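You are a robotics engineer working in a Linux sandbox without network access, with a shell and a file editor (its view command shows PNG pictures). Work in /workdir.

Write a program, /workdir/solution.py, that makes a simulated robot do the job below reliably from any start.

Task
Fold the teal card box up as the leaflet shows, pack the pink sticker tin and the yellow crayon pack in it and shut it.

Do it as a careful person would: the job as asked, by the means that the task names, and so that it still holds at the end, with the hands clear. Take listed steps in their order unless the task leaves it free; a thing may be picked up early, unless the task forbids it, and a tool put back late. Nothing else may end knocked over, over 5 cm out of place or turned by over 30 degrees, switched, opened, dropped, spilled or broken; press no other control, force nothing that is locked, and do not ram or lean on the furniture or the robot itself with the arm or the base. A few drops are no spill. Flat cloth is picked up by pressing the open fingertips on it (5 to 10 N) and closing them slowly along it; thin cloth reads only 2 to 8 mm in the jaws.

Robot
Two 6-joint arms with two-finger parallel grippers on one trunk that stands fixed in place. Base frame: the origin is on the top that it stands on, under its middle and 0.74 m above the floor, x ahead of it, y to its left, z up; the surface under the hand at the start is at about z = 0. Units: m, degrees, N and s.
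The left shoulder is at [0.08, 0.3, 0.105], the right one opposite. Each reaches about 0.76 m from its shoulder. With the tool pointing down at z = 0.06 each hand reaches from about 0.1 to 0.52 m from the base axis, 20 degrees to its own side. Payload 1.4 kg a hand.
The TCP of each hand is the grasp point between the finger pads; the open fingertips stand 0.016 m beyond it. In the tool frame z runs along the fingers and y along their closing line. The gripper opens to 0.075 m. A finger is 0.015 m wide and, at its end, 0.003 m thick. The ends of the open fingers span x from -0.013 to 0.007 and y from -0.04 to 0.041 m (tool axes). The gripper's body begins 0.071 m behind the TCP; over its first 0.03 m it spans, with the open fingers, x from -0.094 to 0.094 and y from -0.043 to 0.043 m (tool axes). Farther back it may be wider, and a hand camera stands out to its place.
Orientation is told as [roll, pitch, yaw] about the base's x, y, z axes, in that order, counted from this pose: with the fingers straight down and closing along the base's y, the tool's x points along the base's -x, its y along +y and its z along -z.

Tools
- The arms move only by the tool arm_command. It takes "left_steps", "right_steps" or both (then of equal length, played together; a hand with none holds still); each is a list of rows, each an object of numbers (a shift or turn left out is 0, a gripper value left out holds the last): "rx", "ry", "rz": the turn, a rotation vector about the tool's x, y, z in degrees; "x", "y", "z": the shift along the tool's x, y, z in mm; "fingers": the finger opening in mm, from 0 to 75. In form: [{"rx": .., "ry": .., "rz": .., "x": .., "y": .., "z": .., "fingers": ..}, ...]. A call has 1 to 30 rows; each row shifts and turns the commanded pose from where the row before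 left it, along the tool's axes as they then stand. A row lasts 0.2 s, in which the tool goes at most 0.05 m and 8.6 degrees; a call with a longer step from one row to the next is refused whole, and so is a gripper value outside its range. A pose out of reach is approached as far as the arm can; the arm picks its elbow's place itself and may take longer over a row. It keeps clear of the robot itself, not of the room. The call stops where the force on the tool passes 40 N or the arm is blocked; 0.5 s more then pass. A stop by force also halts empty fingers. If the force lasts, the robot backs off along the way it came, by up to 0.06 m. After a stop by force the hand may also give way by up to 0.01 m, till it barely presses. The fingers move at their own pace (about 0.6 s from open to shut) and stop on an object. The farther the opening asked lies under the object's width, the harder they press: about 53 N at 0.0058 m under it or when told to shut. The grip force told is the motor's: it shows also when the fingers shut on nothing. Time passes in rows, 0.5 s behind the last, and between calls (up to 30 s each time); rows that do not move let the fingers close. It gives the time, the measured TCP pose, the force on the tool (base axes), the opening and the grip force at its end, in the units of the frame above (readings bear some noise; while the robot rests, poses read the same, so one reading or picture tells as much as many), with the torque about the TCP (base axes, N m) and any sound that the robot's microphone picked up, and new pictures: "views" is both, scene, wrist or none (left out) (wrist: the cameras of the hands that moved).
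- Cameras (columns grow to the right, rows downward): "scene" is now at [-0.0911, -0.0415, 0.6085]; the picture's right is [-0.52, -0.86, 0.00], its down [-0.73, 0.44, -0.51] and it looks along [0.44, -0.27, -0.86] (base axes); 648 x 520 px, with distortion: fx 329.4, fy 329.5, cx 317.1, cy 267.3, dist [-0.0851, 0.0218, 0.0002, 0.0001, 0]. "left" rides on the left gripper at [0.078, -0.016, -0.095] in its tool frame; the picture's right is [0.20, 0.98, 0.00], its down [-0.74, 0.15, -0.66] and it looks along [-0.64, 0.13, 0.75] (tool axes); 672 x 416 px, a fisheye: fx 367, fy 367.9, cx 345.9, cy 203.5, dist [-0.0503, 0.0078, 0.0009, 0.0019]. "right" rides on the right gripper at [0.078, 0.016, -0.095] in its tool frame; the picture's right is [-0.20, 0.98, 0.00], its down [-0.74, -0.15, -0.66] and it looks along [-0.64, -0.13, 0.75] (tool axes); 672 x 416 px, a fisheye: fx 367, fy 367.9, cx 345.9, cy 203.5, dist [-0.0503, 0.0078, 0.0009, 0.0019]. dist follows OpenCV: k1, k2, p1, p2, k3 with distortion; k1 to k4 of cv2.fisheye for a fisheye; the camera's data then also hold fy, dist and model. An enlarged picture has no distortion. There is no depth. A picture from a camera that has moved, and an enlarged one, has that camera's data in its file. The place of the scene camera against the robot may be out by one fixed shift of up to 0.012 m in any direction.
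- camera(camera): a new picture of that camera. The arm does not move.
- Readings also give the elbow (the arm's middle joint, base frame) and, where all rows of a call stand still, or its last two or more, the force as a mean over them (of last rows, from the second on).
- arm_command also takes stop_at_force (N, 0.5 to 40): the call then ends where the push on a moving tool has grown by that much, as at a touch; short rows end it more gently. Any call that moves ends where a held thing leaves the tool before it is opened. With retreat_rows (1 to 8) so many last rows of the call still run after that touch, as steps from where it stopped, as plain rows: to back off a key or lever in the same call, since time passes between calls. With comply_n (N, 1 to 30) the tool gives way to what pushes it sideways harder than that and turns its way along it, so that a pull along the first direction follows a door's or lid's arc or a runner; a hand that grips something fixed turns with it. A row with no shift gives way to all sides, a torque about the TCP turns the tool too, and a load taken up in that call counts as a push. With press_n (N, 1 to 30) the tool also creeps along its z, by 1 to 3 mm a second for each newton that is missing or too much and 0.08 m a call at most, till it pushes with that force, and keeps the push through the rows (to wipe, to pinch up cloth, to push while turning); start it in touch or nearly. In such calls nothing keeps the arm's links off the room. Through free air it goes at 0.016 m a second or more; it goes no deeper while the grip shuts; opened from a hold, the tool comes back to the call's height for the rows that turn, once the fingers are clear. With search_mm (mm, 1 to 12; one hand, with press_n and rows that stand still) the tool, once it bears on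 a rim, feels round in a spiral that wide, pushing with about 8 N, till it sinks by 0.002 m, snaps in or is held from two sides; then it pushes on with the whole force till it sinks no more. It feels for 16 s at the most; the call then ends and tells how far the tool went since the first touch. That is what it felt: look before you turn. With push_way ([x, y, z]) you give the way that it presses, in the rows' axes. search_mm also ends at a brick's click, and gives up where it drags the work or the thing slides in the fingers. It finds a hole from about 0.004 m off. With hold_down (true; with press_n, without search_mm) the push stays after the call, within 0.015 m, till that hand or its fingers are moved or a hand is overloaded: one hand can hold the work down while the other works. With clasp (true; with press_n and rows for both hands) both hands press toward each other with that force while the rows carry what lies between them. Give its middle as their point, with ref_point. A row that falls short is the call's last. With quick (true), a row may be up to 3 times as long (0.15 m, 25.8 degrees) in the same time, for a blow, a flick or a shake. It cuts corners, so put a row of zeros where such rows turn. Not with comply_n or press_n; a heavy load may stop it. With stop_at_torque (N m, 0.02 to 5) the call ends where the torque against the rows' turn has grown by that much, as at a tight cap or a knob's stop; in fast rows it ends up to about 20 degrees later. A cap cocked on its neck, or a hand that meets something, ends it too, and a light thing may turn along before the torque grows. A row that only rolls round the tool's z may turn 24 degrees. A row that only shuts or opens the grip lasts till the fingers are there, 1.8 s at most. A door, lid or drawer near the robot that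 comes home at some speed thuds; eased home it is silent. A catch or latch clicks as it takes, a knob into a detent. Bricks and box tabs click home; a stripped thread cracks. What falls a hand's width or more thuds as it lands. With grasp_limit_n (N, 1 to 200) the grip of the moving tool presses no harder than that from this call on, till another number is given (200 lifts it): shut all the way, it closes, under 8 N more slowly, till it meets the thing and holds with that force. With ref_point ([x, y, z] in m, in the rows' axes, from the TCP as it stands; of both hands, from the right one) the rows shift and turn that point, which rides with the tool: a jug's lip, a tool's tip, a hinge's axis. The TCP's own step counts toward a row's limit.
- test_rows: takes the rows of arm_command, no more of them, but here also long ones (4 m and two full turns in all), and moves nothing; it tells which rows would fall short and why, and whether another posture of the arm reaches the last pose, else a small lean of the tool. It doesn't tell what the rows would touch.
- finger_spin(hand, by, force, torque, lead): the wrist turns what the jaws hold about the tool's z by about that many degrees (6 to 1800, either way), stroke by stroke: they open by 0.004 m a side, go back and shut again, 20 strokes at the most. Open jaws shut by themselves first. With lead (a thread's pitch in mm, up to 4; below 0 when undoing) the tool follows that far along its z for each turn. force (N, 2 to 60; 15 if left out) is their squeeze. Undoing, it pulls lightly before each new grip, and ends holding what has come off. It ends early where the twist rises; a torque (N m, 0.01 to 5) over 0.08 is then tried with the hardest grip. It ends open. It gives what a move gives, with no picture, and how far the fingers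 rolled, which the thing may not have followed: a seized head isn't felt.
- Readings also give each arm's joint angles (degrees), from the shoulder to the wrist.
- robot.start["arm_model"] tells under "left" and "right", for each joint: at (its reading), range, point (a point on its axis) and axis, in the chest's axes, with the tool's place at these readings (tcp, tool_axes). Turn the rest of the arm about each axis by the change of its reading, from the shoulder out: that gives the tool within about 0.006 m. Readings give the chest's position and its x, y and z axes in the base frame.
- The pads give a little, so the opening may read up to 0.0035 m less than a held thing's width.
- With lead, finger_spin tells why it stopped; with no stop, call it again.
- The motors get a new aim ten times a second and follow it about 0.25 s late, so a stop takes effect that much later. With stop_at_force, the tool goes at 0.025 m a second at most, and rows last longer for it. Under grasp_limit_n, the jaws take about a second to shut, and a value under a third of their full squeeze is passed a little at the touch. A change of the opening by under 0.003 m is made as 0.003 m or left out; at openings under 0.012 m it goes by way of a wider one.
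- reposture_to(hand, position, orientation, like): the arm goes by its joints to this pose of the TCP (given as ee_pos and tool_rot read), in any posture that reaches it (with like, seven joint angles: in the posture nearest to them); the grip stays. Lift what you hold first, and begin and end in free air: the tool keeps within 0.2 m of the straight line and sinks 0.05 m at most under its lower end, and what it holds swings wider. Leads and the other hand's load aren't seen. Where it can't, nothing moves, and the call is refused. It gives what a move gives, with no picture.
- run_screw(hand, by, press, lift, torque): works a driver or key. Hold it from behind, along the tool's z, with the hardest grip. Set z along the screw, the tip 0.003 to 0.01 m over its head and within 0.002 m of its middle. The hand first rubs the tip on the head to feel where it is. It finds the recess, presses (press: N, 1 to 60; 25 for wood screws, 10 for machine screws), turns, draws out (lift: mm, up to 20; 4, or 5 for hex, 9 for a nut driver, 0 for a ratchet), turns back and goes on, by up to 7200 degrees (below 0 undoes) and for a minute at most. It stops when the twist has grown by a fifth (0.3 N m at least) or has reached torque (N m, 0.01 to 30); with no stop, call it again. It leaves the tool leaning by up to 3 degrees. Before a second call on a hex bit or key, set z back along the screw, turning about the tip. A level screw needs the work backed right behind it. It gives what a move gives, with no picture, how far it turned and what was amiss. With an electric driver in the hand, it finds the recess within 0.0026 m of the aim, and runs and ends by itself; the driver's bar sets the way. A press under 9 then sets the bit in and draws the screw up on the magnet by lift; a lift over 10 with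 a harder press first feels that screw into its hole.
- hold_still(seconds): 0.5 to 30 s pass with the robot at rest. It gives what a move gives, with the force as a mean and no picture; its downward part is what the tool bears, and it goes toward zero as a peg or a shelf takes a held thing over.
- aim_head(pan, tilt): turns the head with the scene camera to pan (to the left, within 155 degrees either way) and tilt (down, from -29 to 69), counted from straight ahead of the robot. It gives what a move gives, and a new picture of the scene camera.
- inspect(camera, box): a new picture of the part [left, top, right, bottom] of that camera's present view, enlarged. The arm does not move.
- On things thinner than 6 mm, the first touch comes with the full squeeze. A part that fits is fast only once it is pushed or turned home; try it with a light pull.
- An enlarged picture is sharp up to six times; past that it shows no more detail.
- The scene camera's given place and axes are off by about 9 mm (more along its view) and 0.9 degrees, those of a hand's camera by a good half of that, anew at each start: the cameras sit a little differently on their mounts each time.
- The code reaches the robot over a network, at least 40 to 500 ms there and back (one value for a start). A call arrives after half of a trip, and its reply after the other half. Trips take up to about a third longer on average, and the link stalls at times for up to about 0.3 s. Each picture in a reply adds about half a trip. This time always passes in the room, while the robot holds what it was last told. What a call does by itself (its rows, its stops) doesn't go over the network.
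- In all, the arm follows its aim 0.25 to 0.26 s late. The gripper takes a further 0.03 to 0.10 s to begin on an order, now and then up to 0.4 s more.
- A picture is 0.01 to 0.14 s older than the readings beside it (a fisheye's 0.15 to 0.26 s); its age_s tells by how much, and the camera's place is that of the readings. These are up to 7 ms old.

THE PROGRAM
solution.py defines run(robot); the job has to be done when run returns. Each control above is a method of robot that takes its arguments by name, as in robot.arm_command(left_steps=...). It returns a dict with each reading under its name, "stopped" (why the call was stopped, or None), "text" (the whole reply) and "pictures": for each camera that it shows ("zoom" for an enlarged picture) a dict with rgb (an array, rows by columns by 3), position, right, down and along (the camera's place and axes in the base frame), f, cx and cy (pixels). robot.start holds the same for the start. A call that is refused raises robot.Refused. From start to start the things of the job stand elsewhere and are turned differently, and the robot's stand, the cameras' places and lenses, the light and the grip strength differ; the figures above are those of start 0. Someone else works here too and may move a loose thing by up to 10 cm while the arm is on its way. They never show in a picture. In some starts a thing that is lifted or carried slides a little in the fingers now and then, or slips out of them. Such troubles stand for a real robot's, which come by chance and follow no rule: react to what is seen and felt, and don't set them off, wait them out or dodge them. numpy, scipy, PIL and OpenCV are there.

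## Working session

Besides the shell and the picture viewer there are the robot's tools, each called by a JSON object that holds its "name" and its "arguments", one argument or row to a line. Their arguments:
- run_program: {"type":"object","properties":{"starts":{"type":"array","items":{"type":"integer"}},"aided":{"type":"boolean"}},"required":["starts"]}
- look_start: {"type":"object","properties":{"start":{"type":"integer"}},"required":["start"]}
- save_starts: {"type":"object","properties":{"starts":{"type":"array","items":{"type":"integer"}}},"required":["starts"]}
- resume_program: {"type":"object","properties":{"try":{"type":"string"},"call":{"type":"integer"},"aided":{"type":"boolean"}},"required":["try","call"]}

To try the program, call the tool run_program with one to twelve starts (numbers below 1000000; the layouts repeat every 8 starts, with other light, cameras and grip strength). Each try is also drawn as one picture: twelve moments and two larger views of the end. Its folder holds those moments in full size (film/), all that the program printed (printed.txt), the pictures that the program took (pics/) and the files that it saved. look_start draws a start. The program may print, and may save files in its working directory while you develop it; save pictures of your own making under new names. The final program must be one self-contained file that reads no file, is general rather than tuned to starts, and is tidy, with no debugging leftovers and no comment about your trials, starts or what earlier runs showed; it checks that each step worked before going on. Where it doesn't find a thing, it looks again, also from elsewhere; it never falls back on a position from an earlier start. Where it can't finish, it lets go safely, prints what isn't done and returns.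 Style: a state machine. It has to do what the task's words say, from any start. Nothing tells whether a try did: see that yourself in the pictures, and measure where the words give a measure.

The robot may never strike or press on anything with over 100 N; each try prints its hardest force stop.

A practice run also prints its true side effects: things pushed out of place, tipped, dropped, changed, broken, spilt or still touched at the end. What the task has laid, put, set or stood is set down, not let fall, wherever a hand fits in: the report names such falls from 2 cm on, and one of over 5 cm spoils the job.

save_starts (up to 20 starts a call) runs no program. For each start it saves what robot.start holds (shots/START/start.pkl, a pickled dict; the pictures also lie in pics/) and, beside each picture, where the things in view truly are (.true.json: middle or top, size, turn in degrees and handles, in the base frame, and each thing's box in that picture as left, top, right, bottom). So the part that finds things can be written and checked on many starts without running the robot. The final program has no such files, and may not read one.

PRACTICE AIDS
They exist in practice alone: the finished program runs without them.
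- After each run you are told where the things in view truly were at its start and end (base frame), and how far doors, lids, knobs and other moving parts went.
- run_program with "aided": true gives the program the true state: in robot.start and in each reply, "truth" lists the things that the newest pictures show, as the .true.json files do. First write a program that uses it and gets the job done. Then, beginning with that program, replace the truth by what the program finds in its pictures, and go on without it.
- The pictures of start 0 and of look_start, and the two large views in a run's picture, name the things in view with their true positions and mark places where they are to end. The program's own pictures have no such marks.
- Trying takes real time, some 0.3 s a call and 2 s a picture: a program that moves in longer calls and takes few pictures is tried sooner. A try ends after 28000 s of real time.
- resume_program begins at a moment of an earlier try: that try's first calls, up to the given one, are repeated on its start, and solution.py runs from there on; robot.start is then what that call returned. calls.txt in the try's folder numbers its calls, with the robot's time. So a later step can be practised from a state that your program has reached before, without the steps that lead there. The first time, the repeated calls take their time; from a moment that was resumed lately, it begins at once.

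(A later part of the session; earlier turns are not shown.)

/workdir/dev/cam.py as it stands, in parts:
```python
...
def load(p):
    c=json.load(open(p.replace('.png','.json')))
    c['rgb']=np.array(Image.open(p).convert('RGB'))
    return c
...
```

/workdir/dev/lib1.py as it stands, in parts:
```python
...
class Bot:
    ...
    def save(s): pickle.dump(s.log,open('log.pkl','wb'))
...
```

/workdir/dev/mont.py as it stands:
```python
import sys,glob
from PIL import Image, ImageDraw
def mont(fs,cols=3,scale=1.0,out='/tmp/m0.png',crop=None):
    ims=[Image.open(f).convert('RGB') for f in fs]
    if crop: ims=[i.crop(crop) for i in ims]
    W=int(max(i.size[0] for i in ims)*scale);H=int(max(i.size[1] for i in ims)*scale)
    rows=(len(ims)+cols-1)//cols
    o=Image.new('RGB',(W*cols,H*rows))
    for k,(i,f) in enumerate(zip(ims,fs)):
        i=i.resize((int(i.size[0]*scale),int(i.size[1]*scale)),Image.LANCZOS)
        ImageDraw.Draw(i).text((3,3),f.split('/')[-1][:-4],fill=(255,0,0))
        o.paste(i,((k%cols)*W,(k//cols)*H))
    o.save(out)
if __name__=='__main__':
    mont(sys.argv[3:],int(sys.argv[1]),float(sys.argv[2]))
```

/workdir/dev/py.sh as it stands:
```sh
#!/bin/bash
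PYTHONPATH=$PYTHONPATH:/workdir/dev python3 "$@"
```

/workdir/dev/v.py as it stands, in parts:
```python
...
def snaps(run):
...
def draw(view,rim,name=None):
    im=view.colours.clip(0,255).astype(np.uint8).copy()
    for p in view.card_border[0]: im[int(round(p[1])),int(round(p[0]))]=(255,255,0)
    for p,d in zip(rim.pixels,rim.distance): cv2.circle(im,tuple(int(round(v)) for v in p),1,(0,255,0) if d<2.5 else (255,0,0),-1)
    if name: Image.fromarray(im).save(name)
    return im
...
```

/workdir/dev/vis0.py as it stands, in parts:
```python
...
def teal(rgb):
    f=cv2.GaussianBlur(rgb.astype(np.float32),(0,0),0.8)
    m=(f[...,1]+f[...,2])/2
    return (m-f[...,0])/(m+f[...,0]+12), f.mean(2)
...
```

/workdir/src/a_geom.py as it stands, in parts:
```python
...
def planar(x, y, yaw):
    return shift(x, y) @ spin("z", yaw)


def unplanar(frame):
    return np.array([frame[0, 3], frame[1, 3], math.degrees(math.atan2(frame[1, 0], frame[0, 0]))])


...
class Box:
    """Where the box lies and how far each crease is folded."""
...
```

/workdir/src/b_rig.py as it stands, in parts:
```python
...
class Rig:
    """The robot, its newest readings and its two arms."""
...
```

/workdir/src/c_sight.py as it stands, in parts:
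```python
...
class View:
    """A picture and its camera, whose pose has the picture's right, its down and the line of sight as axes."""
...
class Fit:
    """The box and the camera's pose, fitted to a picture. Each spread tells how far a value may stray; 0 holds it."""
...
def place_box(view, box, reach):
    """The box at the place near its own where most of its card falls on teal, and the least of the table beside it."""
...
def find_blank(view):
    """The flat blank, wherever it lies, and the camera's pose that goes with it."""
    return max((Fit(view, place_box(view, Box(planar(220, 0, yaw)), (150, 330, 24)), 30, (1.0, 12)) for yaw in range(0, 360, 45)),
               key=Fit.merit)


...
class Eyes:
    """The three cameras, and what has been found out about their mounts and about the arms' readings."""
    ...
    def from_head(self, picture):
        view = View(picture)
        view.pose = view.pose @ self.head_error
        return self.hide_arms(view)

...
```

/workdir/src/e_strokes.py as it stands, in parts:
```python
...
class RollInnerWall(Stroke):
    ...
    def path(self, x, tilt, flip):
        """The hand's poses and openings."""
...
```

```bash
cd /workdir; grep -n "locate\|HITCH\|item\|SLIDE\|^--" runs/079_start39/out.txt | tail -70 | cut -c1-200
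```

```text
646:   locate yellow crayon pack None [0.607, -0.544, 0.008] 58.0
647:HITCH pack the yellow crayon pack is not in view
649:   locate yellow crayon pack None [0.607, -0.544, 0.008] 58.0
650:   locate yellow crayon pack None [0.607, -0.544, 0.008] 58.0
651:   locate yellow crayon pack None [0.607, -0.544, 0.008] 58.0
652:   locate yellow crayon pack None [0.607, -0.544, 0.008] 58.0
653:   locate yellow crayon pack None [0.607, -0.544, 0.008] 58.0
654:   locate yellow crayon pack None [0.607, -0.544, 0.008] 58.0
655:   locate yellow crayon pack None [0.607, -0.544, 0.008] 58.0
656:   locate yellow crayon pack None [0.607, -0.544, 0.008] 58.0
657:   locate yellow crayon pack None [0.607, -0.544, 0.008] 58.0
658:   locate yellow crayon pack None [0.607, -0.544, 0.008] 58.0
659:   locate yellow crayon pack (array([ 601.8, -498.4,   95.1]), np.float64(8.7)) [0.607, -0.544, 0.008] 58.0
660:HITCH pack the yellow crayon pack is not in view
662:   locate yellow crayon pack None [0.607, -0.544, 0.008] 58.0
663:   locate yellow crayon pack None [0.607, -0.544, 0.008] 58.0
664:   locate yellow crayon pack None [0.607, -0.544, 0.008] 58.0
665:   locate yellow crayon pack None [0.607, -0.544, 0.008] 58.0
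666:   locate yellow crayon pack None [0.607, -0.544, 0.008] 58.0
667:   locate yellow crayon pack None [0.607, -0.544, 0.008] 58.0
668:   locate yellow crayon pack None [0.607, -0.544, 0.008] 58.0
669:   locate yellow crayon pack None [0.607, -0.544, 0.008] 58.0
670:   locate yellow crayon pack None [0.607, -0.544, 0.008] 58.0
671:   locate yellow crayon pack None [0.607, -0.544, 0.008] 58.0
672:   locate yellow crayon pack (array([ 604.2, -495.5,   95.8]), np.float64(8.2)) [0.607, -0.544, 0.008] 58.0
673:HITCH pack the yellow crayon pack is not in view
675:   locate yellow crayon pack None [0.607, -0.544, 0.008] 58.0
676:   locate yellow crayon pack None [0.607, -0.544, 0.008] 58.0
677:   locate yellow crayon pack None [0.607, -0.544, 0.008] 58.0
678:   locate yellow crayon pack None [0.607, -0.544, 0.008] 58.0
679:   locate yellow crayon pack None [0.607, -0.544, 0.008] 58.0
680:   locate yellow crayon pack None [0.607, -0.544, 0.008] 58.0
681:   locate yellow crayon pack None [0.607, -0.544, 0.008] 58.0
682:   locate yellow crayon pack None [0.607, -0.544, 0.008] 58.0
683:   locate yellow crayon pack None [0.607, -0.544, 0.008] 58.0
684:   locate yellow crayon pack None [0.607, -0.544, 0.008] 58.0
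685:   locate yellow crayon pack (array([ 602.8, -501.9,   95.8]), np.float64(8.6)) [0.607, -0.544, 0.008] 58.0
686:HITCH pack the yellow crayon pack is not in view
688:   locate yellow crayon pack None [0.607, -0.544, 0.008] 58.0
689:   locate yellow crayon pack None [0.607, -0.544, 0.008] 58.0
690:   locate yellow crayon pack None [0.607, -0.544, 0.008] 58.0
691:   locate yellow crayon pack None [0.607, -0.544, 0.008] 58.0
692:   locate yellow crayon pack None [0.607, -0.544, 0.008] 58.0
693:   locate yellow crayon pack None [0.607, -0.544, 0.008] 58.0
694:   locate yellow crayon pack None [0.607, -0.544, 0.008] 58.0
695:   locate yellow crayon pack None [0.607, -0.544, 0.008] 58.0
696:   locate yellow crayon pack None [0.607, -0.544, 0.008] 58.0
697:   locate yellow crayon pack None [0.607, -0.544, 0.008] 58.0
698:   locate yellow crayon pack (array([ 602.5, -493.2,   95.5]), np.float64(9.0)) [0.607, -0.544, 0.008] 58.0
699:HITCH pack the yellow crayon pack is not in view
701:   locate yellow crayon pack None [0.607, -0.544, 0.008] 58.0
702:   locate yellow crayon pack None [0.607, -0.544, 0.008] 58.0
703:   locate yellow crayon pack None [0.607, -0.544, 0.008] 58.0
704:   locate yellow crayon pack None [0.607, -0.544, 0.008] 58.0
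705:   locate yellow crayon pack None [0.607, -0.544, 0.008] 58.0
706:   locate yellow crayon pack None [0.607, -0.544, 0.008] 58.0
707:   locate yellow crayon pack None [0.607, -0.544, 0.008] 58.0
708:   locate yellow crayon pack None [0.607, -0.544, 0.008] 58.0
709:   locate yellow crayon pack None [0.607, -0.544, 0.008] 58.0
710:   locate yellow crayon pack None [0.607, -0.544, 0.008] 58.0
711:   locate yellow crayon pack (array([ 603. , -493.8,   95.3]), np.float64(9.9)) [0.607, -0.544, 0.008] 58.0
712:HITCH pack the yellow crayon pack is not in view
714:   locate yellow crayon pack None [0.607, -0.544, 0.008] 58.0
715:   locate yellow crayon pack None [0.607, -0.544, 0.008] 58.0
716:   locate yellow crayon pack None [0.607, -0.544, 0.008] 58.0
717:   locate yellow crayon pack None [0.607, -0.544, 0.008] 58.0
718:   locate yellow crayon pack None [0.607, -0.544, 0.008] 58.0
719:   locate yellow crayon pack None [0.607, -0.544, 0.008] 58.0
720:   locate yellow crayon pack None [0.607, -0.544, 0.008] 58.0
721:HITCH pack dev time limit
```

```bash
cd /workdir; grep -n "locate\|HITCH\|item\|SLIDE\|^--" runs/079_start39/out.txt | head -48 | cut -c1-170; grep -n "yellow" runs/079_start39/out.txt | grep -v None | head -30 | cut -c1-170; cat > /tmp/s31.py <<'EOF'
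from v import *
S=snaps('079_start31')
for c,p,r,T in S[:4]:
    v=View(p); 
    class R: reply=r
    rig=Rig(type('X',(),dict(start=r))); e=Eyes(rig); v=e.from_head(p)
    t=time.time(); f=find_blank(v); print(c,f.count,round(f.share,2),unplanar(f.box.place),time.time()-t)
    im=draw(v,f.rim); im[v.blind]//=2; Image.fromarray(im).save('/tmp/s31_%d.png'%r['call'])
    for yaw in range(0,360,45):
        s=place_box(v, Box(planar(220, 0, yaw)), (150, 330, 24)); f=Fit(v,s,30,(1.0,12)); print('   ',unplanar(s.place).round(),f.count,round(f.share,2))
EOF
dev/py.sh /tmp/s31.py;  python3 dev/mont.py 2 0.8 /tmp/s31_[1-4].png
```

```text
6:   locate pink sticker tin (array([ 351.2, -551.1,    4. ]), np.float64(1.7)) [0.365, -0.549, 0.009] 10.0
7:   locate yellow crayon pack (array([ 495.9, -429.4,   59.5]), np.float64(3.1)) [0.508, -0.425, 0.008] 57.0
8:   locate yellow crayon pack (array([ 493.7, -432.2,   56.5]), np.float64(1.4)) [0.508, -0.425, 0.008] 57.0
9:-- LiftEdge right side 19.4 right (-15, 0, -1, 45) call 46
14:-- Drag lid 20.0 right  call 59
16:-- LiftEdge right side 19.1 right (15, 0, 1, 45) call 67
20:-- FoldOver right side 12.4 left (-30, -30, -25, 1) [-50. -60.] call 79
29:-- Carry lid 20.0 right  call 98
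32:-- LiftEdge left side 14.8 right (-30, -10, -1, 45) call 108
36:-- LiftEdge left side 14.4 right (-30, -10, -1, 45) call 121
40:-- FoldOver left side 9.7 right (-30, -30, -25, -1) [50. 60.] call 134
48:-- FoldOver left side 10.5 right (-30, -30, -25, -1) [50. 60.] call 153
56:HITCH fold_sides right arm: stopped in row 2 (right hand): the force on the tool passed its limit at 46 N (the readings are from after the stop); the commanded pose is
59:-- Carry lid 20.0 right  call 178
62:-- TurnEar right back ear 13.3 right ((0, -1), (0, 1)) [-50. 240.] call 188
71:   locate pink sticker tin (array([ 351.7, -551. ,    5.8]), np.float64(2.0)) [0.365, -0.549, 0.009] 10.0
72:   locate yellow crayon pack (array([ 495.9, -429.4,   59.5]), np.float64(3.1)) [0.508, -0.425, 0.008] 57.0
73:   locate yellow crayon pack (array([ 494.4, -430.4,   56.3]), np.float64(1.4)) [0.508, -0.425, 0.008] 57.0
74:SLIDE yellow crayon pack [ 494.4 -430.4   56.3] [  90. -120.    0.] 96.0 30.8
75:-- Slide yellow crayon pack 9.1 right  call 217
76:   item (array([ 496.5, -430.1,   56.6]), np.float64(1.9894589138718701)) [ 494.4 -430.4   56.3] [0.508, -0.425, 0.008] 57.0
79:-- Carry lid 20.0 right  call 227
82:-- TurnEar left back ear 11.8 right ((-12, -1), (0, -1)) [ 50. 240.] call 237
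89:-- LiftEdge inner wall 14.4 right (40, 10, -1, 45) call 260
93:-- LiftEdge inner wall 12.1 right (-40, 10, 1, 45) call 280
97:-- LiftEdge inner wall 15.5 right (40, 0, -1, 45) call 296
103:-- Carry lid 19.4 right  call 316
106:-- TurnEar right front ear 16.3 right ((0, -1), (0, 1)) [ 50. 170.] call 326
113:-- TurnEar left front ear 16.3 right ((0, 1), (0, 1)) [ 50. 170.] call 349
121:-- FoldOver inner wall 5.0 right (0, -30, 25, -1) [-0. 55.] call 372
129:-- FoldOver inner wall 2.6 right (0, -30, 25, -1) [-0. 55.] call 390
136:-- Straighten right side 20.0 right  call 408
140:-- Straighten left side 20.0 right  call 417
145:-- Carry lid 20.0 right  call 426
148:-- RollInnerWall inner wall 8.1 right (-45, -24, 1) [90.4 20. ] [ 75. -76.] call 436
168:-- Carry lid 20.0 right  call 474
171:-- LiftEdge right lid wing 19.5 right (-5, 0, 1, 45) call 484
175:-- LiftEdge right lid wing 16.4 right (-5, 0, 1, 45) call 497
179:HITCH crease_lid_parts right arm: row 1 (row 1: the arm can't take that pose from this posture; short by 0.0 m and 3.0 degrees)
181:-- FoldOver right lid wing 16.4 left (-5, -30, 0, 1) [-60. 260.] call 513
190:-- Carry lid 20.0 right  call 534
193:-- LiftEdge left lid wing 15.2 right (18, 0, -1, 33) call 544
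198:-- LiftEdge left lid wing 12.0 right (18, 0, -1, 33) call 556
203:-- FoldOver left lid wing 5.0 right (5, -30, -12, -1) [ 35. 260.] call 568
211:-- LiftEdge lid flap 18.8 right (-30, 0, 1, 45) call 587
215:-- LiftEdge lid flap 16.5 right (-30, 0, 1, 45) call 600
219:-- FoldOver lid flap 17.5 left (0, -30, 0, -1) [  0. 175.] call 613
227:-- Carry lid 18.4 right  call 631
7:   locate yellow crayon pack (array([ 495.9, -429.4,   59.5]), np.float64(3.1)) [0.508, -0.425, 0.008] 57.0
8:   locate yellow crayon pack (array([ 493.7, -432.2,   56.5]), np.float64(1.4)) [0.508, -0.425, 0.008] 57.0
72:   locate yellow crayon pack (array([ 495.9, -429.4,   59.5]), np.float64(3.1)) [0.508, -0.425, 0.008] 57.0
73:   locate yellow crayon pack (array([ 494.4, -430.4,   56.3]), np.float64(1.4)) [0.508, -0.425, 0.008] 57.0
74:SLIDE yellow crayon pack [ 494.4 -430.4   56.3] [  90. -120.    0.] 96.0 30.8
75:-- Slide yellow crayon pack 9.1 right  call 217
264:HITCH pack the yellow crayon pack is not in view
277:HITCH pack the yellow crayon pack is not in view
290:HITCH pack the yellow crayon pack is not in view
303:HITCH pack the yellow crayon pack is not in view
316:HITCH pack the yellow crayon pack is not in view
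329:HITCH pack the yellow crayon pack is not in view
342:HITCH pack the yellow crayon pack is not in view
361:HITCH pack the yellow crayon pack is not in view
374:HITCH pack the yellow crayon pack is not in view
387:HITCH pack the yellow crayon pack is not in view
400:HITCH pack the yellow crayon pack is not in view
413:HITCH pack the yellow crayon pack is not in view
426:HITCH pack the yellow crayon pack is not in view
439:HITCH pack the yellow crayon pack is not in view
452:HITCH pack the yellow crayon pack is not in view
465:HITCH pack the yellow crayon pack is not in view
478:HITCH pack the yellow crayon pack is not in view
491:HITCH pack the yellow crayon pack is not in view
504:HITCH pack the yellow crayon pack is not in view
517:HITCH pack the yellow crayon pack is not in view
529:   locate yellow crayon pack (array([ 601.2, -505.4,   97. ]), np.float64(8.6)) [0.607, -0.544, 0.008] 58.0
530:HITCH pack the yellow crayon pack is not in view
543:HITCH pack the yellow crayon pack is not in view
556:HITCH pack the yellow crayon pack is not in view
scene 322 0.47 [ 172.3 -106.2 -129.5] 1.4695250988006592
    [ 215. -325.   12.] 235 0.17
    [ 214. -305.   21.] 246 0.23
    [ 313. -122.  105.] 338 0.12
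    [265.  45. 154.] 341 0.08
    [ 128.  -18. -167.] 310 0.11
    [ 161.  -99. -131.] 322 0.47
    [ 121. -202.  -93.] 345 0.17
    [ 109. -331.  -26.] 335 0.13
scene 147 0.49 [ 127.5 -134.9 -123.8] 1.3621203899383545
    [ 245. -309.   28.] 145 0.17
    [ 251. -313.   28.] 145 0.17
    [ 143. -175.   87.] 155 0.14
    [ 122. -174.  126.] 144 0.21
    [ 162. -186. -155.] 134 0.24
    [ 114. -127. -122.] 147 0.49
    [  75. -195. -114.] 117 0.15
    [  65. -248.  -29.] 195 0.12
scene 322 0.46 [ 167.8 -115.9 -129.2] 1.4027023315429688
    [ 212. -313.   20.] 244 0.24
    [ 203. -308.   19.] 245 0.22
    [ 314. -129.  105.] 336 0.12
    [267.  40. 154.] 331 0.07
    [ 175. -178. -156.] 279 0.24
    [ 146. -134. -124.] 322 0.46
    [ 123. -208.  -93.] 345 0.16
    [ 100. -332.  -27.] 343 0.12
scene 323 0.47 [ 166.9  -99.7 -129.6] 1.5553970336914062
    [ 201. -315.   11.] 257 0.16
    [ 195. -293.   19.] 250 0.2
    [ 303. -112.  105.] 338 0.14
    [256.  57. 154.] 345 0.09
    [256.  57. 154.] 345 0.09
    [ 148.  -86. -131.] 323 0.47
    [ 113. -191.  -93.] 348 0.18
    [  80. -317.  -30.] 338 0.13
```

View /tmp/m0.png

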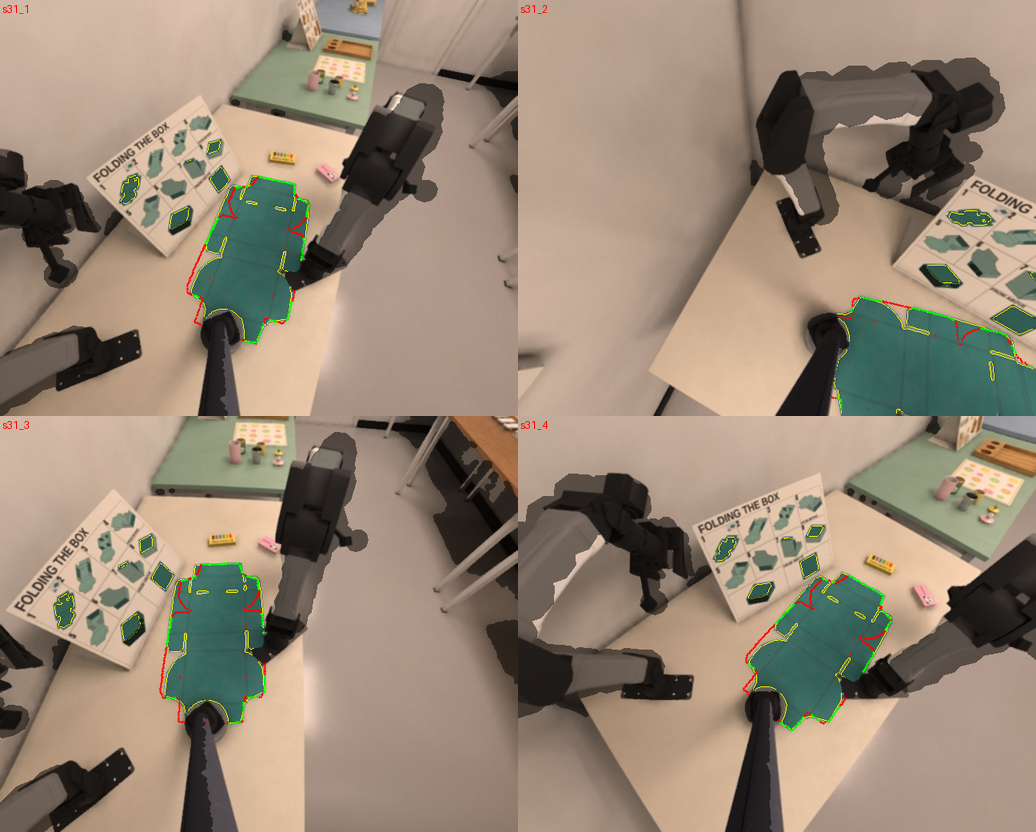

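```bash
cd /workdir; cat > /tmp/tl.py <<'EOF'
from v import *
import glob
for d in sorted(glob.glob('/workdir/runs/079_start*')+glob.glob('/workdir/runs/060_start*')+glob.glob('/workdir/runs/07[0-8]_start*'),key=lambda s:int(s.split('start')[-1])):
    run=d.split('/')[-1]
    if not os.path.exists(d+'/snaps2.pkl') or not os.path.exists(d+'/pics/000_scene.png'): continue
    f=open(d+'/snaps2.pkl','rb'); seen={}
    for i in range(22):
        if not f.peek(1): break
        pics,r,T=pickle.load(f)
        for c,p in pics.items():
            if r['call']>60: continue
            v=View(p|dict(rgb=cv2.imdecode(p['rgb'],1)))
            t=v.teal[~v.dark]; card=t[t>0.1]; bg=t[t<0.05]
            if len(card)>5000 and len(bg)>5000: seen.setdefault(c,[]).append((np.percentile(card,25),np.median(card),np.median(bg)))
    print(run,'  '.join('%s %s'%(c,np.round(np.median(x,0)*100).astype(int)) for c,x in seen.items()))
EOF
dev/py.sh /tmp/tl.py
```

```text
072_start8 scene [28 29 -5]  zoom [28 30 -8]  left [30 32 -5]  right [29 31 -7]
072_start9 scene [27 29 -6]  zoom [27 29 -9]  left [32 33 -4]  right [30 31 -7]
072_start10 scene [29 31 -1]  zoom [30 31 -6]  left [30 31 -6]  right [28 30 -7]
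072_start11 scene [27 29 -5]  zoom [27 29 -9]
072_start12 scene [29 31  0]  zoom [31 32 -3]  left [30 32 -3]  right [30 31 -5]
072_start13 scene [31 33  1]  zoom [32 33 -2]  left [35 36  0]  right [35 36  3]
072_start14 scene [30 32 -1]  zoom [31 32 -6]  left [34 36  0]  right [29 30 -6]
072_start15 scene [27 29 -5]  zoom [28 29 -8]  left [28 30 -8]  right [28 30 -8]
073_start16 scene [28 30 -4]  zoom [29 30 -7]  left [28 30 -6]  right [31 32 -6]
073_start17 scene [29 30 -3]  zoom [29 31 -7]  left [29 31 -6]  right [29 30 -7]
073_start18 scene [28 30 -3]  zoom [29 31 -6]  left [30 32 -5]  right [30 32 -3]
073_start19 scene [30 32  0]  zoom [31 33 -4]  left [31 32 -4]  right [32 34 -2]
073_start20 scene [31 33  2]  zoom [32 34 -1]  left [29 31 -6]  right [30 32 -4]
073_start21 scene [29 30 -3]  zoom [29 31 -7]  left [30 31 -7]  right [30 31 -6]
073_start22 scene [27 28 -6]  zoom [27 29 -9]  left [ 26  27 -11]  right [29 30 -6]
073_start23 scene [30 32 -3]  zoom [30 32 -5]  left [30 32 -6]  right [29 31 -6]
079_start24 scene [27 29 -5]  zoom [27 29 -9]  left [30 31 -6]  right [29 30 -7]
079_start25 scene [29 31 -2]  zoom [30 31 -6]  left [30 31 -6]  right [30 32 -6]
079_start26 scene [32 34  3]  zoom [33 35 -1]  left [33 35 -1]  right [33 35  0]
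079_start27 scene [ 20  22 -11]  zoom [ 21  22 -15]  left [27 29 -8]  right [29 30 -6]
079_start28 scene [27 28 -6]  zoom [27 29 -9]  left [ 25  26 -10]  right [27 28 -9]
079_start29 scene [29 30 -3]  zoom [29 31 -7]  left [30 31 -6]  right [29 31 -6]
079_start30 scene [28 30 -3]  zoom [29 30 -7]  left [29 30 -8]  right [28 30 -6]
079_start31 scene [ 20  22 -12]
079_start32 scene [29 31 -4]  zoom [29 31 -7]  left [29 30 -7]  right [ 26  28 -10]
079_start33 scene [26 28 -5]  zoom [27 28 -9]  left [28 29 -8]  right [27 29 -9]
079_start34 scene [29 31 -2]  zoom [30 31 -5]  left [28 30 -7]  right [29 30 -7]
079_start39 scene [30 32 -1]  zoom [31 32 -5]  left [32 33 -4]  right [30 32 -5]
```

```bash
cd /workdir; for s in 24 29 30 32 34 28 39; do echo == $s; awk '/^-- FoldOver .* lid wing/{p=1} /^-- (Lift|Carry|Drag|Straight|FoldOver lid flap)/{p=0} p' runs/079_start$s/out.txt | grep -v "error\|hold\|MOVE\|register" | sed 's/ box .*\( [0-9]\)\s*$//; s/call.*//' | cut -c1-135 | head -36; done
```

```text
== 24
-- FoldOver right lid wing 14.6 left (-18, -30, -12, -1) [-60. 180.] 
   landed l tip [-17.7  26.2  11.3] lag [ 0.2 -0.6  0.3] F [0.3 2.4 2.3] gap 35.9
   hooked l tip [-17.5  21.3  16.9] lag [ 0.5  3.8 -2.1] F [-0.   2.3  0. ] gap 36.3 box 283 50 19 0 rlw=25
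   over l tip [-18.1 -21.3   9.2] lag [-0.1 31.9 -3.6] F [-1.7  7.7  1. ] gap 36.6 box 285 55 20 0 rlw=79
   press l tip [-18.1 -22.4   4.6] lag [-0.1 30.7 -1. ] F [-3.7  6.2 10.8] gap 36.6 box 285 55 21 0 rlw=78
   look 381 0.94 at [288.  60.  22.] err [0.8 3.2 0.8] rlw+3 | rlw=42 | STATE 567 20m
-- FoldOver right lid wing 13.1 left (-18, -30, 0, -1) [-60. 180.] 
   landed l tip [-18.2  15.9  29.3] lag [-0.2 -0.9  0.5] F [ 0.2  1.1 -0.3] gap 35.9
   hooked l tip [-18.1  11.7  36.4] lag [-0.1  2.9 -2.5] F [-0.5  1.2 -1.4] gap 36.3 box 288 60 22 0 rlw=48
   over l tip [-15.6 -19.   10.2] lag [ 2.4 33.4 -4. ] F [0.4 6.  3.1] gap 36.6 box 288 60 22 0 rlw=83
   press l tip [-15.3 -19.5   1.9] lag [ 2.7 32.9 -0.9] F [-1.8  5.4  9.8] gap 36.6 box 288 60 22 0 rlw=80
   look 380 0.95 at [293.  69.  25.] err [0.7 3.6 0.9]  | rlw=46 | STATE 586 20m
-- FoldOver right lid wing 13.2 left (-30, -30, 0, -1) [-60. 180.] 
   landed l tip [-29.8  16.2  31.5] lag [ 0.2 -0.3  0.2] F [0.5 1.  0. ] gap 35.9
   hooked l tip [-29.8  11.4  38.6] lag [ 0.2  2.9 -2.9] F [-0.5  2.1 -1.3] gap 35.9 box 293 69 26 0 rlw=51
   over l tip [-28.3 -19.9  11. ] lag [ 1.7 31.7 -4.6] F [-0.8  5.3  2.2] gap 36.6 box 294 72 27 0 rlw=82
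   press l tip [-28.9 -21.7   3.6] lag [ 1.1 29.9 -0.7] F [-1.4  7.3  9.6] gap 36.6 box 294 73 27 0 rlw=80
   look 364 0.95 at [297.  80.  29.] err [0.8 2.9 0.6]  |  | STATE 605 21m
-- FoldOver right lid wing 6.6 left (-30, -22, 0, -1) [-60. 180.] 
   landed l tip [-29.9  15.7  28.1] lag [ 0.1  0.4 -0.1] F [-1.6 -0.1  0.5] gap 35.9
   hooked l tip [-30.2   8.8  35.3] lag [-0.2  2.8 -1.8] F [-0.8  2.3  0.9] gap 36.3 box 297 80 29 0 rlw=53
   over l tip [-28.8 -19.6  11.1] lag [ 1.2 33.2 -1.6] F [-1.4  5.6  3.3] gap 36.6 box 297 81 30 0 rlw=87
   press l tip [-28.5 -20.2   2.1] lag [ 1.5 32.6 -0.7] F [-1.1  7.5  9.6] gap 36.6 box 297 81 30 0 rlw=84
   look 361 0.96 at [300.  89.  32.] err [1.1 3.5 0.9]  |  | STATE 624 21m
-- FoldOver right lid wing 12.5 left (-18, -30, 0, -1) [-60. 180.] 
   landed l tip [-18.   14.   31.8] lag [-0.  -0.3  0.2] F [-0.9  1.5 -0.6] gap 35.9
   hooked l tip [-17.7   9.4  39.4] lag [ 0.3  3.1 -2.3] F [-0.4  1.4 -1.4] gap 35.9 box 300 89 32 0 rlw=53
   over l tip [-14.2 -18.8  11.1] lag [ 3.8 33.4 -3.3] F [-0.8  6.2  2.3] gap 36.6 box 300 90 33 0 rlw=83
   press l tip [-15.4 -21.1   3.5] lag [ 2.6 31.1 -0.7] F [-0.8  6.3 11.4] gap 36.6 box 300 91 33 0 rlw=82
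   look 366 0.95 at [302.  98.  35.] err [1.  3.2 0.9]  |  | STATE 643 22m
-- FoldOver right lid wing 9.0 left (-30, -22, 0, -1) [-60. 180.] 
   landed l tip [-29.8  14.9  30.1] lag [ 0.2  0.  -0. ] F [ 0.1  0.  -0.6] gap 36.3
   hooked l tip [-30.    8.3  37. ] lag [ 0.   2.8 -2.1] F [-0.   1.9  0.3] gap 36.6 box 304 82 31 0 rlw=54
   over l tip [-27.  -19.1  12.1] lag [ 3.  33.3 -1.8] F [-1.6  7.3  3.3] gap 37.0 box 304 82 31 0 rlw=88
   press l tip [-27.2 -19.5   2. ] lag [ 2.8 32.9 -0.7] F [-1.9  6.1 12.5] gap 37.0 box 304 82 31 0 rlw=85
   look 366 0.95 at [306.  89.  33.] err [1.1 3.4 1. ]  |  | STATE 672 23m
== 29
-- FoldOver right lid wing 16.6 left (-18, -30, -12, -1) [-60. 180.] 
   landed l tip [-15.8  27.3  12.3] lag [ 2.2 -0.6  0.4] F [-0.  -0.1  2.4] gap 36.0
   hooked l tip [-16.   22.6  16.1] lag [ 2.   4.3 -3.4] F [-0.3  3.  -1.5] gap 36.0 box 258 -40 11 0 rlw=24
   over l tip [-10.  -17.1  12.3] lag [ 8.  35.5 -1.6] F [-0.7  7.4  3.3] gap 36.5 box 259 -40 11 0 rlw=83
   press l tip [-10.  -17.2   5.3] lag [ 8.  35.1  0.4] F [-2.5  7.3  9.9] gap 36.5 box 259 -40 11 0 rlw=80
   look 422 0.97 at [265. -32.  15.] err [8.4 1.7 0.5] wt-3 iw+3 | rlw=44 | STATE 627 21m
-- FoldOver right lid wing 15.1 left (-30, -30, -12, -1) [-60. 180.] 
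   landed l tip [-31.2  16.2  25.6] lag [-1.1 -0.9  0.5] F [0.  0.8 0.5] gap 36.0
   hooked l tip [-31.9  10.5  34.8] lag [-1.9  1.6 -0.5] F [-0.8  2.3  0.6] gap 36.0 box 265 -32 15 0 rlw=49
   over l tip [-25.2 -18.4  12. ] lag [ 4.8 35.2 -0. ] F [0.3 7.4 3.6] gap 36.5 box 266 -32 15 0 rlw=84
   press l tip [-25.3 -19.7   6.3] lag [ 4.6 33.8  0.6] F [-3.6  6.2 12.9] gap 36.5 box 266 -31 16 0 rlw=81
   look 416 0.97 at [272. -24.  19.] err [7.8 2.  0.4] wt-3 iw+3 | rlw=47 | STATE 646 22m
-- FoldOver right lid wing 9.9 left (-30, -30, -12, -1) [-60. 180.] 
   landed l tip [-30.2  15.7  27. ] lag [-0.1  0.5 -0.3] F [-0.7  0.9 -0.3] gap 36.0
   hooked l tip [-30.2   9.9  35.5] lag [-0.2  2.9 -2. ] F [-0.9  0.8 -0.4] gap 36.0 box 272 -24 19 0 rlw=50
   over l tip [-23.2 -18.9  10.4] lag [ 6.8 34.7 -1.8] F [0.3 7.  4.1] gap 36.5 box 272 -23 20 0 rlw=82
   press l tip [-23.1 -19.3   7.1] lag [ 6.9 34.1  0.6] F [-2.9  6.8 10.2] gap 36.5 box 273 -23 20 0 rlw=80
   look 413 0.97 at [278. -15.  23.] err [7.9 2.1 0.4] iw+3 |  | STATE 665 22m
-- FoldOver right lid wing 8.2 left (-18, -30, -12, 1) [-60. 220.] 
   landed l tip [-18.   16.5  32.9] lag [-0.  -0.4  0.2] F [-1.2  0.2 -0.1] gap 36.0
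   hooked l tip [-17.9  11.2  40.3] lag [ 0.1  2.3 -2.6] F [ 1.   0.5 -1.2] gap 36.0 box 278 -15 23 0 rlw=53
   over l tip [-12.8 -34.4  15.5] lag [ 5.2 16.5 -1.2] F [0.5 4.1 5.6] gap 36.2 box 278 -15 23 0 rlw=160
   press l tip [-12.8 -35.6  11.7] lag [ 5.1 15.3  0.3] F [-0.3  3.6 12.6] gap 36.0 box 278 -15 23 0 rlw=172
   look 413 0.96 at [278. -15.  23.] err [7.7 2.3 0.4] iw+3 | rlw=96 | STATE 684 23m
-- FoldOver left lid wing 11.6 left (30, -30, 25, 1) [ -0. 180.] 
   landed l tip [30.  33.3 14.7] lag [ 0.   0.1 -0.1] F [2.7 1.9 7.1] gap 35.8
   hooked l tip [29.8 27.1 20.8] lag [-0.2  2.8 -2.7] F [ 0.3  2.9 -1.7] gap 36.0 box 213 -24 -27 0 llw=20
   over l tip [ 22.6 -38.6  25.6] lag [-7.4  8.9  3. ] F [0.  1.9 3.9] gap 36.0 box 213 -24 -27 0 llw=145
   press l tip [ 22.5 -42.7  15.1] lag [-7.5  4.9 -0.1] F [ 4.1  1.8 11.9] gap 36.0 box 213 -24 -27 0 llw=172
   look 476 0.93 at [213. -24. -27.] err [7.5 1.2 0.4] iw+3 | llw=89 | STATE 754 25m
== 30
-- FoldOver right lid wing 15.6 left (-18, -30, 0, -1) [-60. 180.] 
   landed l tip [-17.5  25.4  13.9] lag [ 0.4 -1.4  0.9] F [ 0.6  1.8 -0.6] gap 36.1
   hooked l tip [-16.8  21.   19.6] lag [ 1.2  3.5 -1.4] F [-0.   2.8 -0.1] gap 36.1 box 282 12 17 0 rlw=28
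   over l tip [-12.1 -19.9  10.1] lag [ 5.9 32.9 -3.3] F [-2.3  7.4  2.6] gap 36.6 box 282 15 18 0 rlw=80
   press l tip [-12.1 -21.3   5.2] lag [ 5.9 31.5 -2.3] F [-3.5  6.6 12.6] gap 36.6 box 282 15 18 0 rlw=79
   look 402 0.96 at [286.  21.  20.] err [-9.6  3.1  1. ]  | rlw=43 | STATE 508 18m
-- FoldOver right lid wing 15.2 left (-30, -30, 0, -1) [-60. 180.] 
   landed l tip [-30.   16.8  27.6] lag [ 0.  -0.7  0.5] F [-0.1  1.7  0.5] gap 36.1
   hooked l tip [-29.7  12.5  34.8] lag [ 0.3  3.  -2.6] F [ 0.1  1.8 -1.2] gap 36.1 box 286 21 20 0 rlw=47
   over l tip [-24.7 -19.2  10.2] lag [ 5.3 33.5 -3.4] F [-1.3  6.7  3.2] gap 36.6 box 286 22 21 0 rlw=83
   press l tip [-25.1 -19.8   4.4] lag [ 4.9 32.9 -2.4] F [-1.8  6.4 11.4] gap 36.3 box 286 22 21 0 rlw=80
   look 394 0.95 at [290.  28.  23.] err [-9.4  3.9  1. ]  | rlw=46 | STATE 527 19m
-- FoldOver right lid wing 14.4 left (-30, -30, 0, -1) [-60. 180.] 
   landed l tip [-28.9  15.7  28.2] lag [ 1.1 -0.1  0.1] F [ 0.7  1.1 -0.2] gap 36.1
   hooked l tip [-28.2  10.5  36.1] lag [ 1.8  2.6 -2.1] F [-0.8  0.5 -1.4] gap 36.1 box 290 29 23 0 rlw=50
   over l tip [-24.1 -20.    9.8] lag [ 5.9 33.  -3.4] F [-0.   7.5  2.9] gap 36.6 box 290 31 24 0 rlw=82
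   press l tip [-24.  -21.3   4.7] lag [ 6.  31.7 -2.3] F [-4.3  6.1 14.3] gap 36.3 box 291 31 24 0 rlw=80
   look 383 0.96 at [294.  38.  27.] err [-9.7  3.6  1.1]  |  | STATE 546 19m
-- FoldOver right lid wing 11.6 left (-30, -30, 0, -1) [-60. 180.] 
   landed l tip [-29.8  15.5  30.5] lag [ 0.2 -0.5  0.4] F [-0.4  0.7 -0.3] gap 36.1
   hooked l tip [-29.9  11.5  38. ] lag [ 0.1  3.4 -2.4] F [-1.   0.5 -1.6] gap 36.1 box 294 38 27 0 rlw=50
   over l tip [-24.8 -18.2  11.2] lag [ 5.2 33.9 -3.4] F [0.2 5.5 3.3] gap 36.6 box 294 39 27 0 rlw=84
   press l tip [-25.  -19.2   4.2] lag [ 5.  32.9 -2.4] F [-2.7  7.8 11.1] gap 36.6 box 294 39 27 0 rlw=82
   look 378 0.96 at [297.  46.  29.] err [-9.2  3.6  1.2]  |  | STATE 565 20m
-- FoldOver right lid wing 8.7 left (-18, -30, 0, 1) [-60. 180.] 
   landed l tip [-18.8  15.7  32.1] lag [-0.8 -0.3  0.1] F [0.4 0.3 0.1] gap 36.1
   hooked l tip [-18.8  10.1  39.8] lag [-0.8  2.1 -2.3] F [ 0.5  0.2 -1.3] gap 36.1 box 297 46 29 0 rlw=54
   over l tip [-16.4 -39.6  13.9] lag [ 1.6 11.9 -1.7] F [-0.5  2.6  5. ] gap 36.1 box 297 46 29 0 rlw=162
   press l tip [-17.1 -40.3  10.3] lag [ 0.9 11.2 -0.6] F [ 1.2  2.1 11.5] gap 36.1 box 297 46 29 0 rlw=172
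   look 378 0.95 at [297.  47.  29.] err [-9.2  3.   1.1]  | rlw=96 | STATE 584 20m
-- FoldOver left lid wing 14.0 left (30, -30, 12, 1) [  0. 180.] 
   landed l tip [29.7 31.8 13.2] lag [-0.3 -0.6  0.4] F [ 0.1 -0.7 -1.3] gap 36.1
   hooked l tip [28.9 26.9 17.2] lag [-1.1  4.5 -2.4] F [-0.   3.6 -1. ] gap 36.1 box 267 4 -20 0 llw=18
   over l tip [ 23.9 -41.   20.9] lag [-6.1  8.4  1.7] F [0.9 2.3 5.8] gap 36.1 box 266 5 -20 0 llw=151
   press l tip [ 24.  -44.1  12.7] lag [-6.   5.4  0.5] F [1.5 3.1 8.8] gap 36.1 box 266 5 -20 0 llw=172
   look 421 0.97 at [266.   5. -20.] err [-8.5  3.3  1.2]  | llw=90 | STATE 653 22m
== 32
-- FoldOver right lid wing 16.2 left (-18, -30, 0, -1) [-60. 180.] 
   landed l tip [-17.2  31.5  10.7] lag [ 0.8 -0.3  0.1] F [-0.3  4.2  6. ] gap 35.5
   hooked l tip [-16.1  26.9  15.3] lag [ 1.9  4.  -3.9] F [-1.3  2.8 -0.1] gap 35.5 box 299 74 26 0 rlw=16
   over l tip [-14.6 -18.4  14.7] lag [ 3.4 31.1 -4.6] F [0.1 5.  2.8] gap 35.9 box 300 77 26 0 rlw=82
   press l tip [-14.6 -19.2   4.7] lag [ 3.4 30.1 -1. ] F [-2.6  5.8  7.7] gap 35.9 box 300 77 26 0 rlw=79
   look 377 0.94 at [303.  82.  28.] err [-0.1  3.1  1. ] rlw+3 | rlw=43 | STATE 448 15m
-- FoldOver right lid wing 14.4 left (-5, -30, 0, -1) [-60. 180.] 
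   landed l tip [-5.6 14.2 27.7] lag [-0.5 -1.5  0.8] F [0.1 0.4 0.6] gap 35.5
   hooked l tip [-5.4 11.  36.6] lag [-0.4  3.4 -0.5] F [-0.1  2.  -0.8] gap 35.5 box 303 82 28 0 rlw=49
   over l tip [ -1.  -18.2   9.7] lag [ 4.  35.4 -2.5] F [0.2 6.4 4. ] gap 36.3 box 303 83 28 0 rlw=83
   press l tip [ -1.2 -18.7   4.5] lag [ 3.8 34.8 -0.9] F [-0.9  6.9 11.2] gap 35.9 box 303 83 28 0 rlw=81
   look 369 0.93 at [304.  89.  30.] err [0.6 3.  1.1]  | rlw=46 | STATE 467 16m
-- FoldOver right lid wing 9.7 left (-18, -30, 0, -1) [-60. 180.] 
   landed l tip [-17.7  16.2  29.5] lag [ 0.3  0.5 -0.3] F [-1.1  0.9 -0.2] gap 35.5
   hooked l tip [-18.8  11.1  37.9] lag [-0.8  3.4 -2.1] F [ 0.4  0.9 -0.5] gap 35.5 box 304 89 30 0 rlw=51
   over l tip [-15.  -17.3  10.1] lag [ 3.  35.1 -4. ] F [0.1 5.8 3.5] gap 36.3 box 304 89 30 0 rlw=82
   press l tip [-14.7 -17.4   4.2] lag [ 3.3 34.9 -0.9] F [-0.9  6.3 10.6] gap 35.9 box 304 89 30 0 rlw=80
   look 363 0.93 at [307.  95.  32.] err [-0.2  3.4  1.1]  |  | STATE 486 17m
-- FoldOver right lid wing 8.6 left (-18, -30, -25, 1) [-60. 180.] 
   landed l tip [-15.9  14.2  30.1] lag [ 2.  -1.3  0.7] F [ 0.7  0.5 -0.6] gap 35.5
   hooked l tip [-15.7   9.5  38.9] lag [ 2.3  2.1 -0.7] F [ 0.2  2.1 -0.4] gap 35.5 box 307 95 32 0 rlw=52
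   over l tip [-11.1 -18.   11.4] lag [ 6.9 34.7 -2.3] F [-1.1  5.8  4.4] gap 36.3 box 307 96 32 0 rlw=84
   press l tip [-11.2 -18.4   5.9] lag [ 6.8 34.2 -0.7] F [-0.8  5.8 11. ] gap 35.9 box 307 96 32 0 rlw=83
   look 363 0.94 at [308. 101.  34.] err [0.1 3.  0.9]  |  | STATE 505 17m
-- FoldOver right lid wing 14.7 left (-18, -30, 0, -1) [-60. 180.] 
   landed l tip [-19.7  15.8  27.1] lag [-1.6  0.3 -0.1] F [-0.   0.6  0. ] gap 36.6
   hooked l tip [-20.   10.3  35.1] lag [-2.   2.8 -2.3] F [-0.   2.1 -0.1] gap 36.6 box 358 88 37 0 rlw=49
   over l tip [-13.3 -18.6   9. ] lag [ 4.7 34.8 -3.4] F [-0.9  7.   5.5] gap 37.0 box 358 88 37 0 rlw=83
   press l tip [-13.7 -19.4   3. ] lag [ 4.2 34.  -1.1] F [-0.9  7.6 11.2] gap 37.0 box 358 88 37 0 rlw=81
   look 396 0.96 at [360.  97.  40.] err [0.1 4.4 1.1] rlw-3 |  | STATE 534 18m
-- FoldOver right lid wing 13.4 left (-18, -30, 0, -1) [-60. 180.] 
   landed l tip [-17.9  16.8  26.7] lag [ 0.1  0.8 -0.5] F [0.3 2.  0.3] gap 36.6
   hooked l tip [-17.1  10.9  36.3] lag [ 0.9  2.9 -1.1] F [-0.2  2.3 -0.2] gap 36.6 box 360 97 40 0 rlw=50
   over l tip [-10.1 -18.5   9.6] lag [ 7.9 34.8 -3.1] F [0.1 5.3 4.6] gap 37.0 box 360 97 40 0 rlw=84
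   press l tip [-10.4 -19.    3. ] lag [ 7.6 34.3 -1.1] F [-3.6  6.3 10.2] gap 37.0 box 360 97 40 0 rlw=82
   look 397 0.95 at [362. 105.  42.] err [-0.   4.2  1.2] rlw-3 |  | STATE 553 19m
== 34
-- FoldOver right lid wing 17.1 left (-5, -30, 0, 1) [-60. 180.] 
   landed l tip [-5.2 30.7 10.8] lag [-0.2 -0.   0.1] F [2.3 2.1 2.7] gap 35.9
   hooked l tip [-4.6 24.7 14. ] lag [ 0.4  3.6 -4.1] F [ 1.   3.2 -0.2] gap 36.1 box 278 -70 31 0 rlw=18
   over l tip [ -1.9 -43.6  15.6] lag [ 3.1  7.1 -1.6] F [0.3 0.8 4.2] gap 36.1 box 278 -70 31 0 rlw=163
   press l tip [ -1.9 -44.7  11.7] lag [3.  6.  0.3] F [ 1.2  3.4 11.9] gap 36.1 box 278 -70 31 0 rlw=172
   look 438 0.96 at [278. -70.  31.] err [ 3.7 -8.  -1.9]  | rlw=95 | STATE 423 15m
-- FoldOver left lid wing 17.0 right (30, -30, 0, 1) [ 35. 180.] 
   landed r tip [29.6 28.7 18.7] lag [-0.3 -0.4  0.3] F [1.2 0.1 0.3] gap 35.6
   hooked r tip [29.7 23.8 23. ] lag [-0.3  4.  -3.5] F [ 0.2  3.1 -0.4] gap 35.6 box 408 -104 64 0 llw=27
   over r tip [ 24.8 -16.8  12.1] lag [-5.2 33.4 -5.9] F [-0.1  6.8  5.5] gap 35.9 box 408 -105 64 0 llw=82
   press r tip [ 24.3 -16.7   5.1] lag [-5.7 33.4  0.7] F [ 1.4  9.5 13.4] gap 36.1 box 408 -105 64 0 llw=79
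   look 370 0.96 at [ 404. -108.   62.] err [  2.  -10.9  -1.7]  | llw=43 | STATE 480 17m
-- FoldOver left lid wing 13.0 right (18, -30, 0, 1) [ 35. 180.] 
   landed r tip [18.4 20.3 31.2] lag [ 0.4  0.9 -0.5] F [ 0.6 -0.   0.4] gap 35.6
   hooked r tip [17.5 14.7 39.4] lag [-0.5  3.4 -2.6] F [-0.2  2.3 -1.5] gap 35.6 box 404 -108 62 0 llw=49
   over r tip [ 14.  -39.1  16.5] lag [-4.  11.3 -1.2] F [0.3 3.1 4.1] gap 35.6 box 404 -108 62 0 llw=158
   press r tip [ 14.  -40.8  10.5] lag [-4.   9.4  0.2] F [ 3.   3.2 15.5] gap 35.6 box 404 -108 62 0 llw=172
   look 426 0.89 at [ 404. -108.   62.] err [  2.3 -11.1  -1.9]  | llw=90 | STATE 499 17m
== 28
-- FoldOver right lid wing 17.6 left (-5, -30, 0, 1) [-35. 260.] 
   landed l tip [-6.1 29.2 13.8] lag [-1.3  0.6 -0.3] F [0.3 1.6 0.3] gap 35.9
   hooked l tip [-5.8 22.4 18.8] lag [-0.8  3.2 -3. ] F [ 1.2  3.2 -0.2] gap 36.3 box 308 -73 40 0 rlw=26
   over l tip [ -3.7 -42.4  14.6] lag [ 1.3  9.2 -1.1] F [0.4 3.9 4.1] gap 36.3 box 308 -73 40 0 rlw=166
   press l tip [ -3.5 -43.3  12.1] lag [1.5 8.2 0.1] F [ 0.9  3.6 10.4] gap 36.3 box 308 -73 40 0 rlw=172
   look 439 0.96 at [308. -73.  40.] err [ 8.9 -2.7 -0.5]  | rlw=93 | STATE 555 18m
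-- FoldOver left lid wing 17.0 right (30, -30, 0, 1) [ 35. 180.] 
   landed r tip [29.5 30.4 14.2] lag [-0.4 -0.3  0.2] F [0.9 0.2 0.9] gap 36.6
   hooked r tip [29.1 25.5 17.8] lag [-0.9  4.5 -3.5] F [-0.4  2.8 -0.8] gap 36.6 box 389 -181 45 0 llw=21
   over r tip [ 24.1 -35.9  15.8] lag [-5.9 14.4 -1.9] F [-0.   3.7  5.3] gap 36.6 box 389 -181 45 0 llw=156
   press r tip [ 23.9 -37.8  10.4] lag [-6.1 12.5 -0.3] F [ 1.8  2.8 10. ] gap 36.6 box 389 -181 45 0 llw=172
   look 511 0.95 at [ 389. -181.   45.] err [ 8.  -4.2 -0.7]  | llw=94 | STATE 611 20m
== 39
-- FoldOver right lid wing 16.4 left (-5, -30, 0, 1) [-60. 260.] 
   landed l tip [-5.3 30.6 11.9] lag [-0.3  1.3 -0.8] F [0.4 0.3 0.5] gap 35.9
   hooked l tip [-4.1 21.6 18.4] lag [ 0.9  1.9 -1.7] F [-0.7  1.2 -0.3] gap 36.3 box 304 -249 54 0 rlw=25
   over l tip [ -7.5 -38.3  14.4] lag [-2.5 13.2 -1.3] F [1.2 2.2 5.4] gap 36.3 box 304 -249 54 0 rlw=167
   press l tip [ -8.1 -38.9  12.2] lag [-3.1 12.6  0.1] F [ 1.1  5.1 11.2] gap 36.3 box 304 -249 54 0 rlw=172
   look 361 0.95 at [ 304. -249.   54.] err [-11.3  -3.5  -0.5]  | rlw=94 | STATE 534 18m
-- FoldOver left lid wing 5.0 right (5, -30, -12, -1) [ 35. 260.] 
   landed r tip [ 4.3 31.7 12.8] lag [-0.7  0.6 -0.3] F [-0.   0.6 -0.5] gap 35.9
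   hooked r tip [ 5.6 26.  18.1] lag [ 0.6  4.7 -2.1] F [-0.3  0.7 -0.8] gap 36.3 box 437 -364 36 0 llw=20
   over r tip [ 11.4 -40.   18.2] lag [ 6.4 10.3  0.4] F [-0.9  3.7  5. ] gap 36.3 box 443 -362 37 0 llw=159
   press r tip [ 11.5 -41.5  12.9] lag [6.5 8.9 0.6] F [-3.2  2.8 13.9] gap 36.3 box 443 -362 37 0 llw=172
   look 490 0.89 at [ 443. -362.   37.] err [-12.6  -4.4  -0.7]  | llw=94 | STATE 587 20m
```

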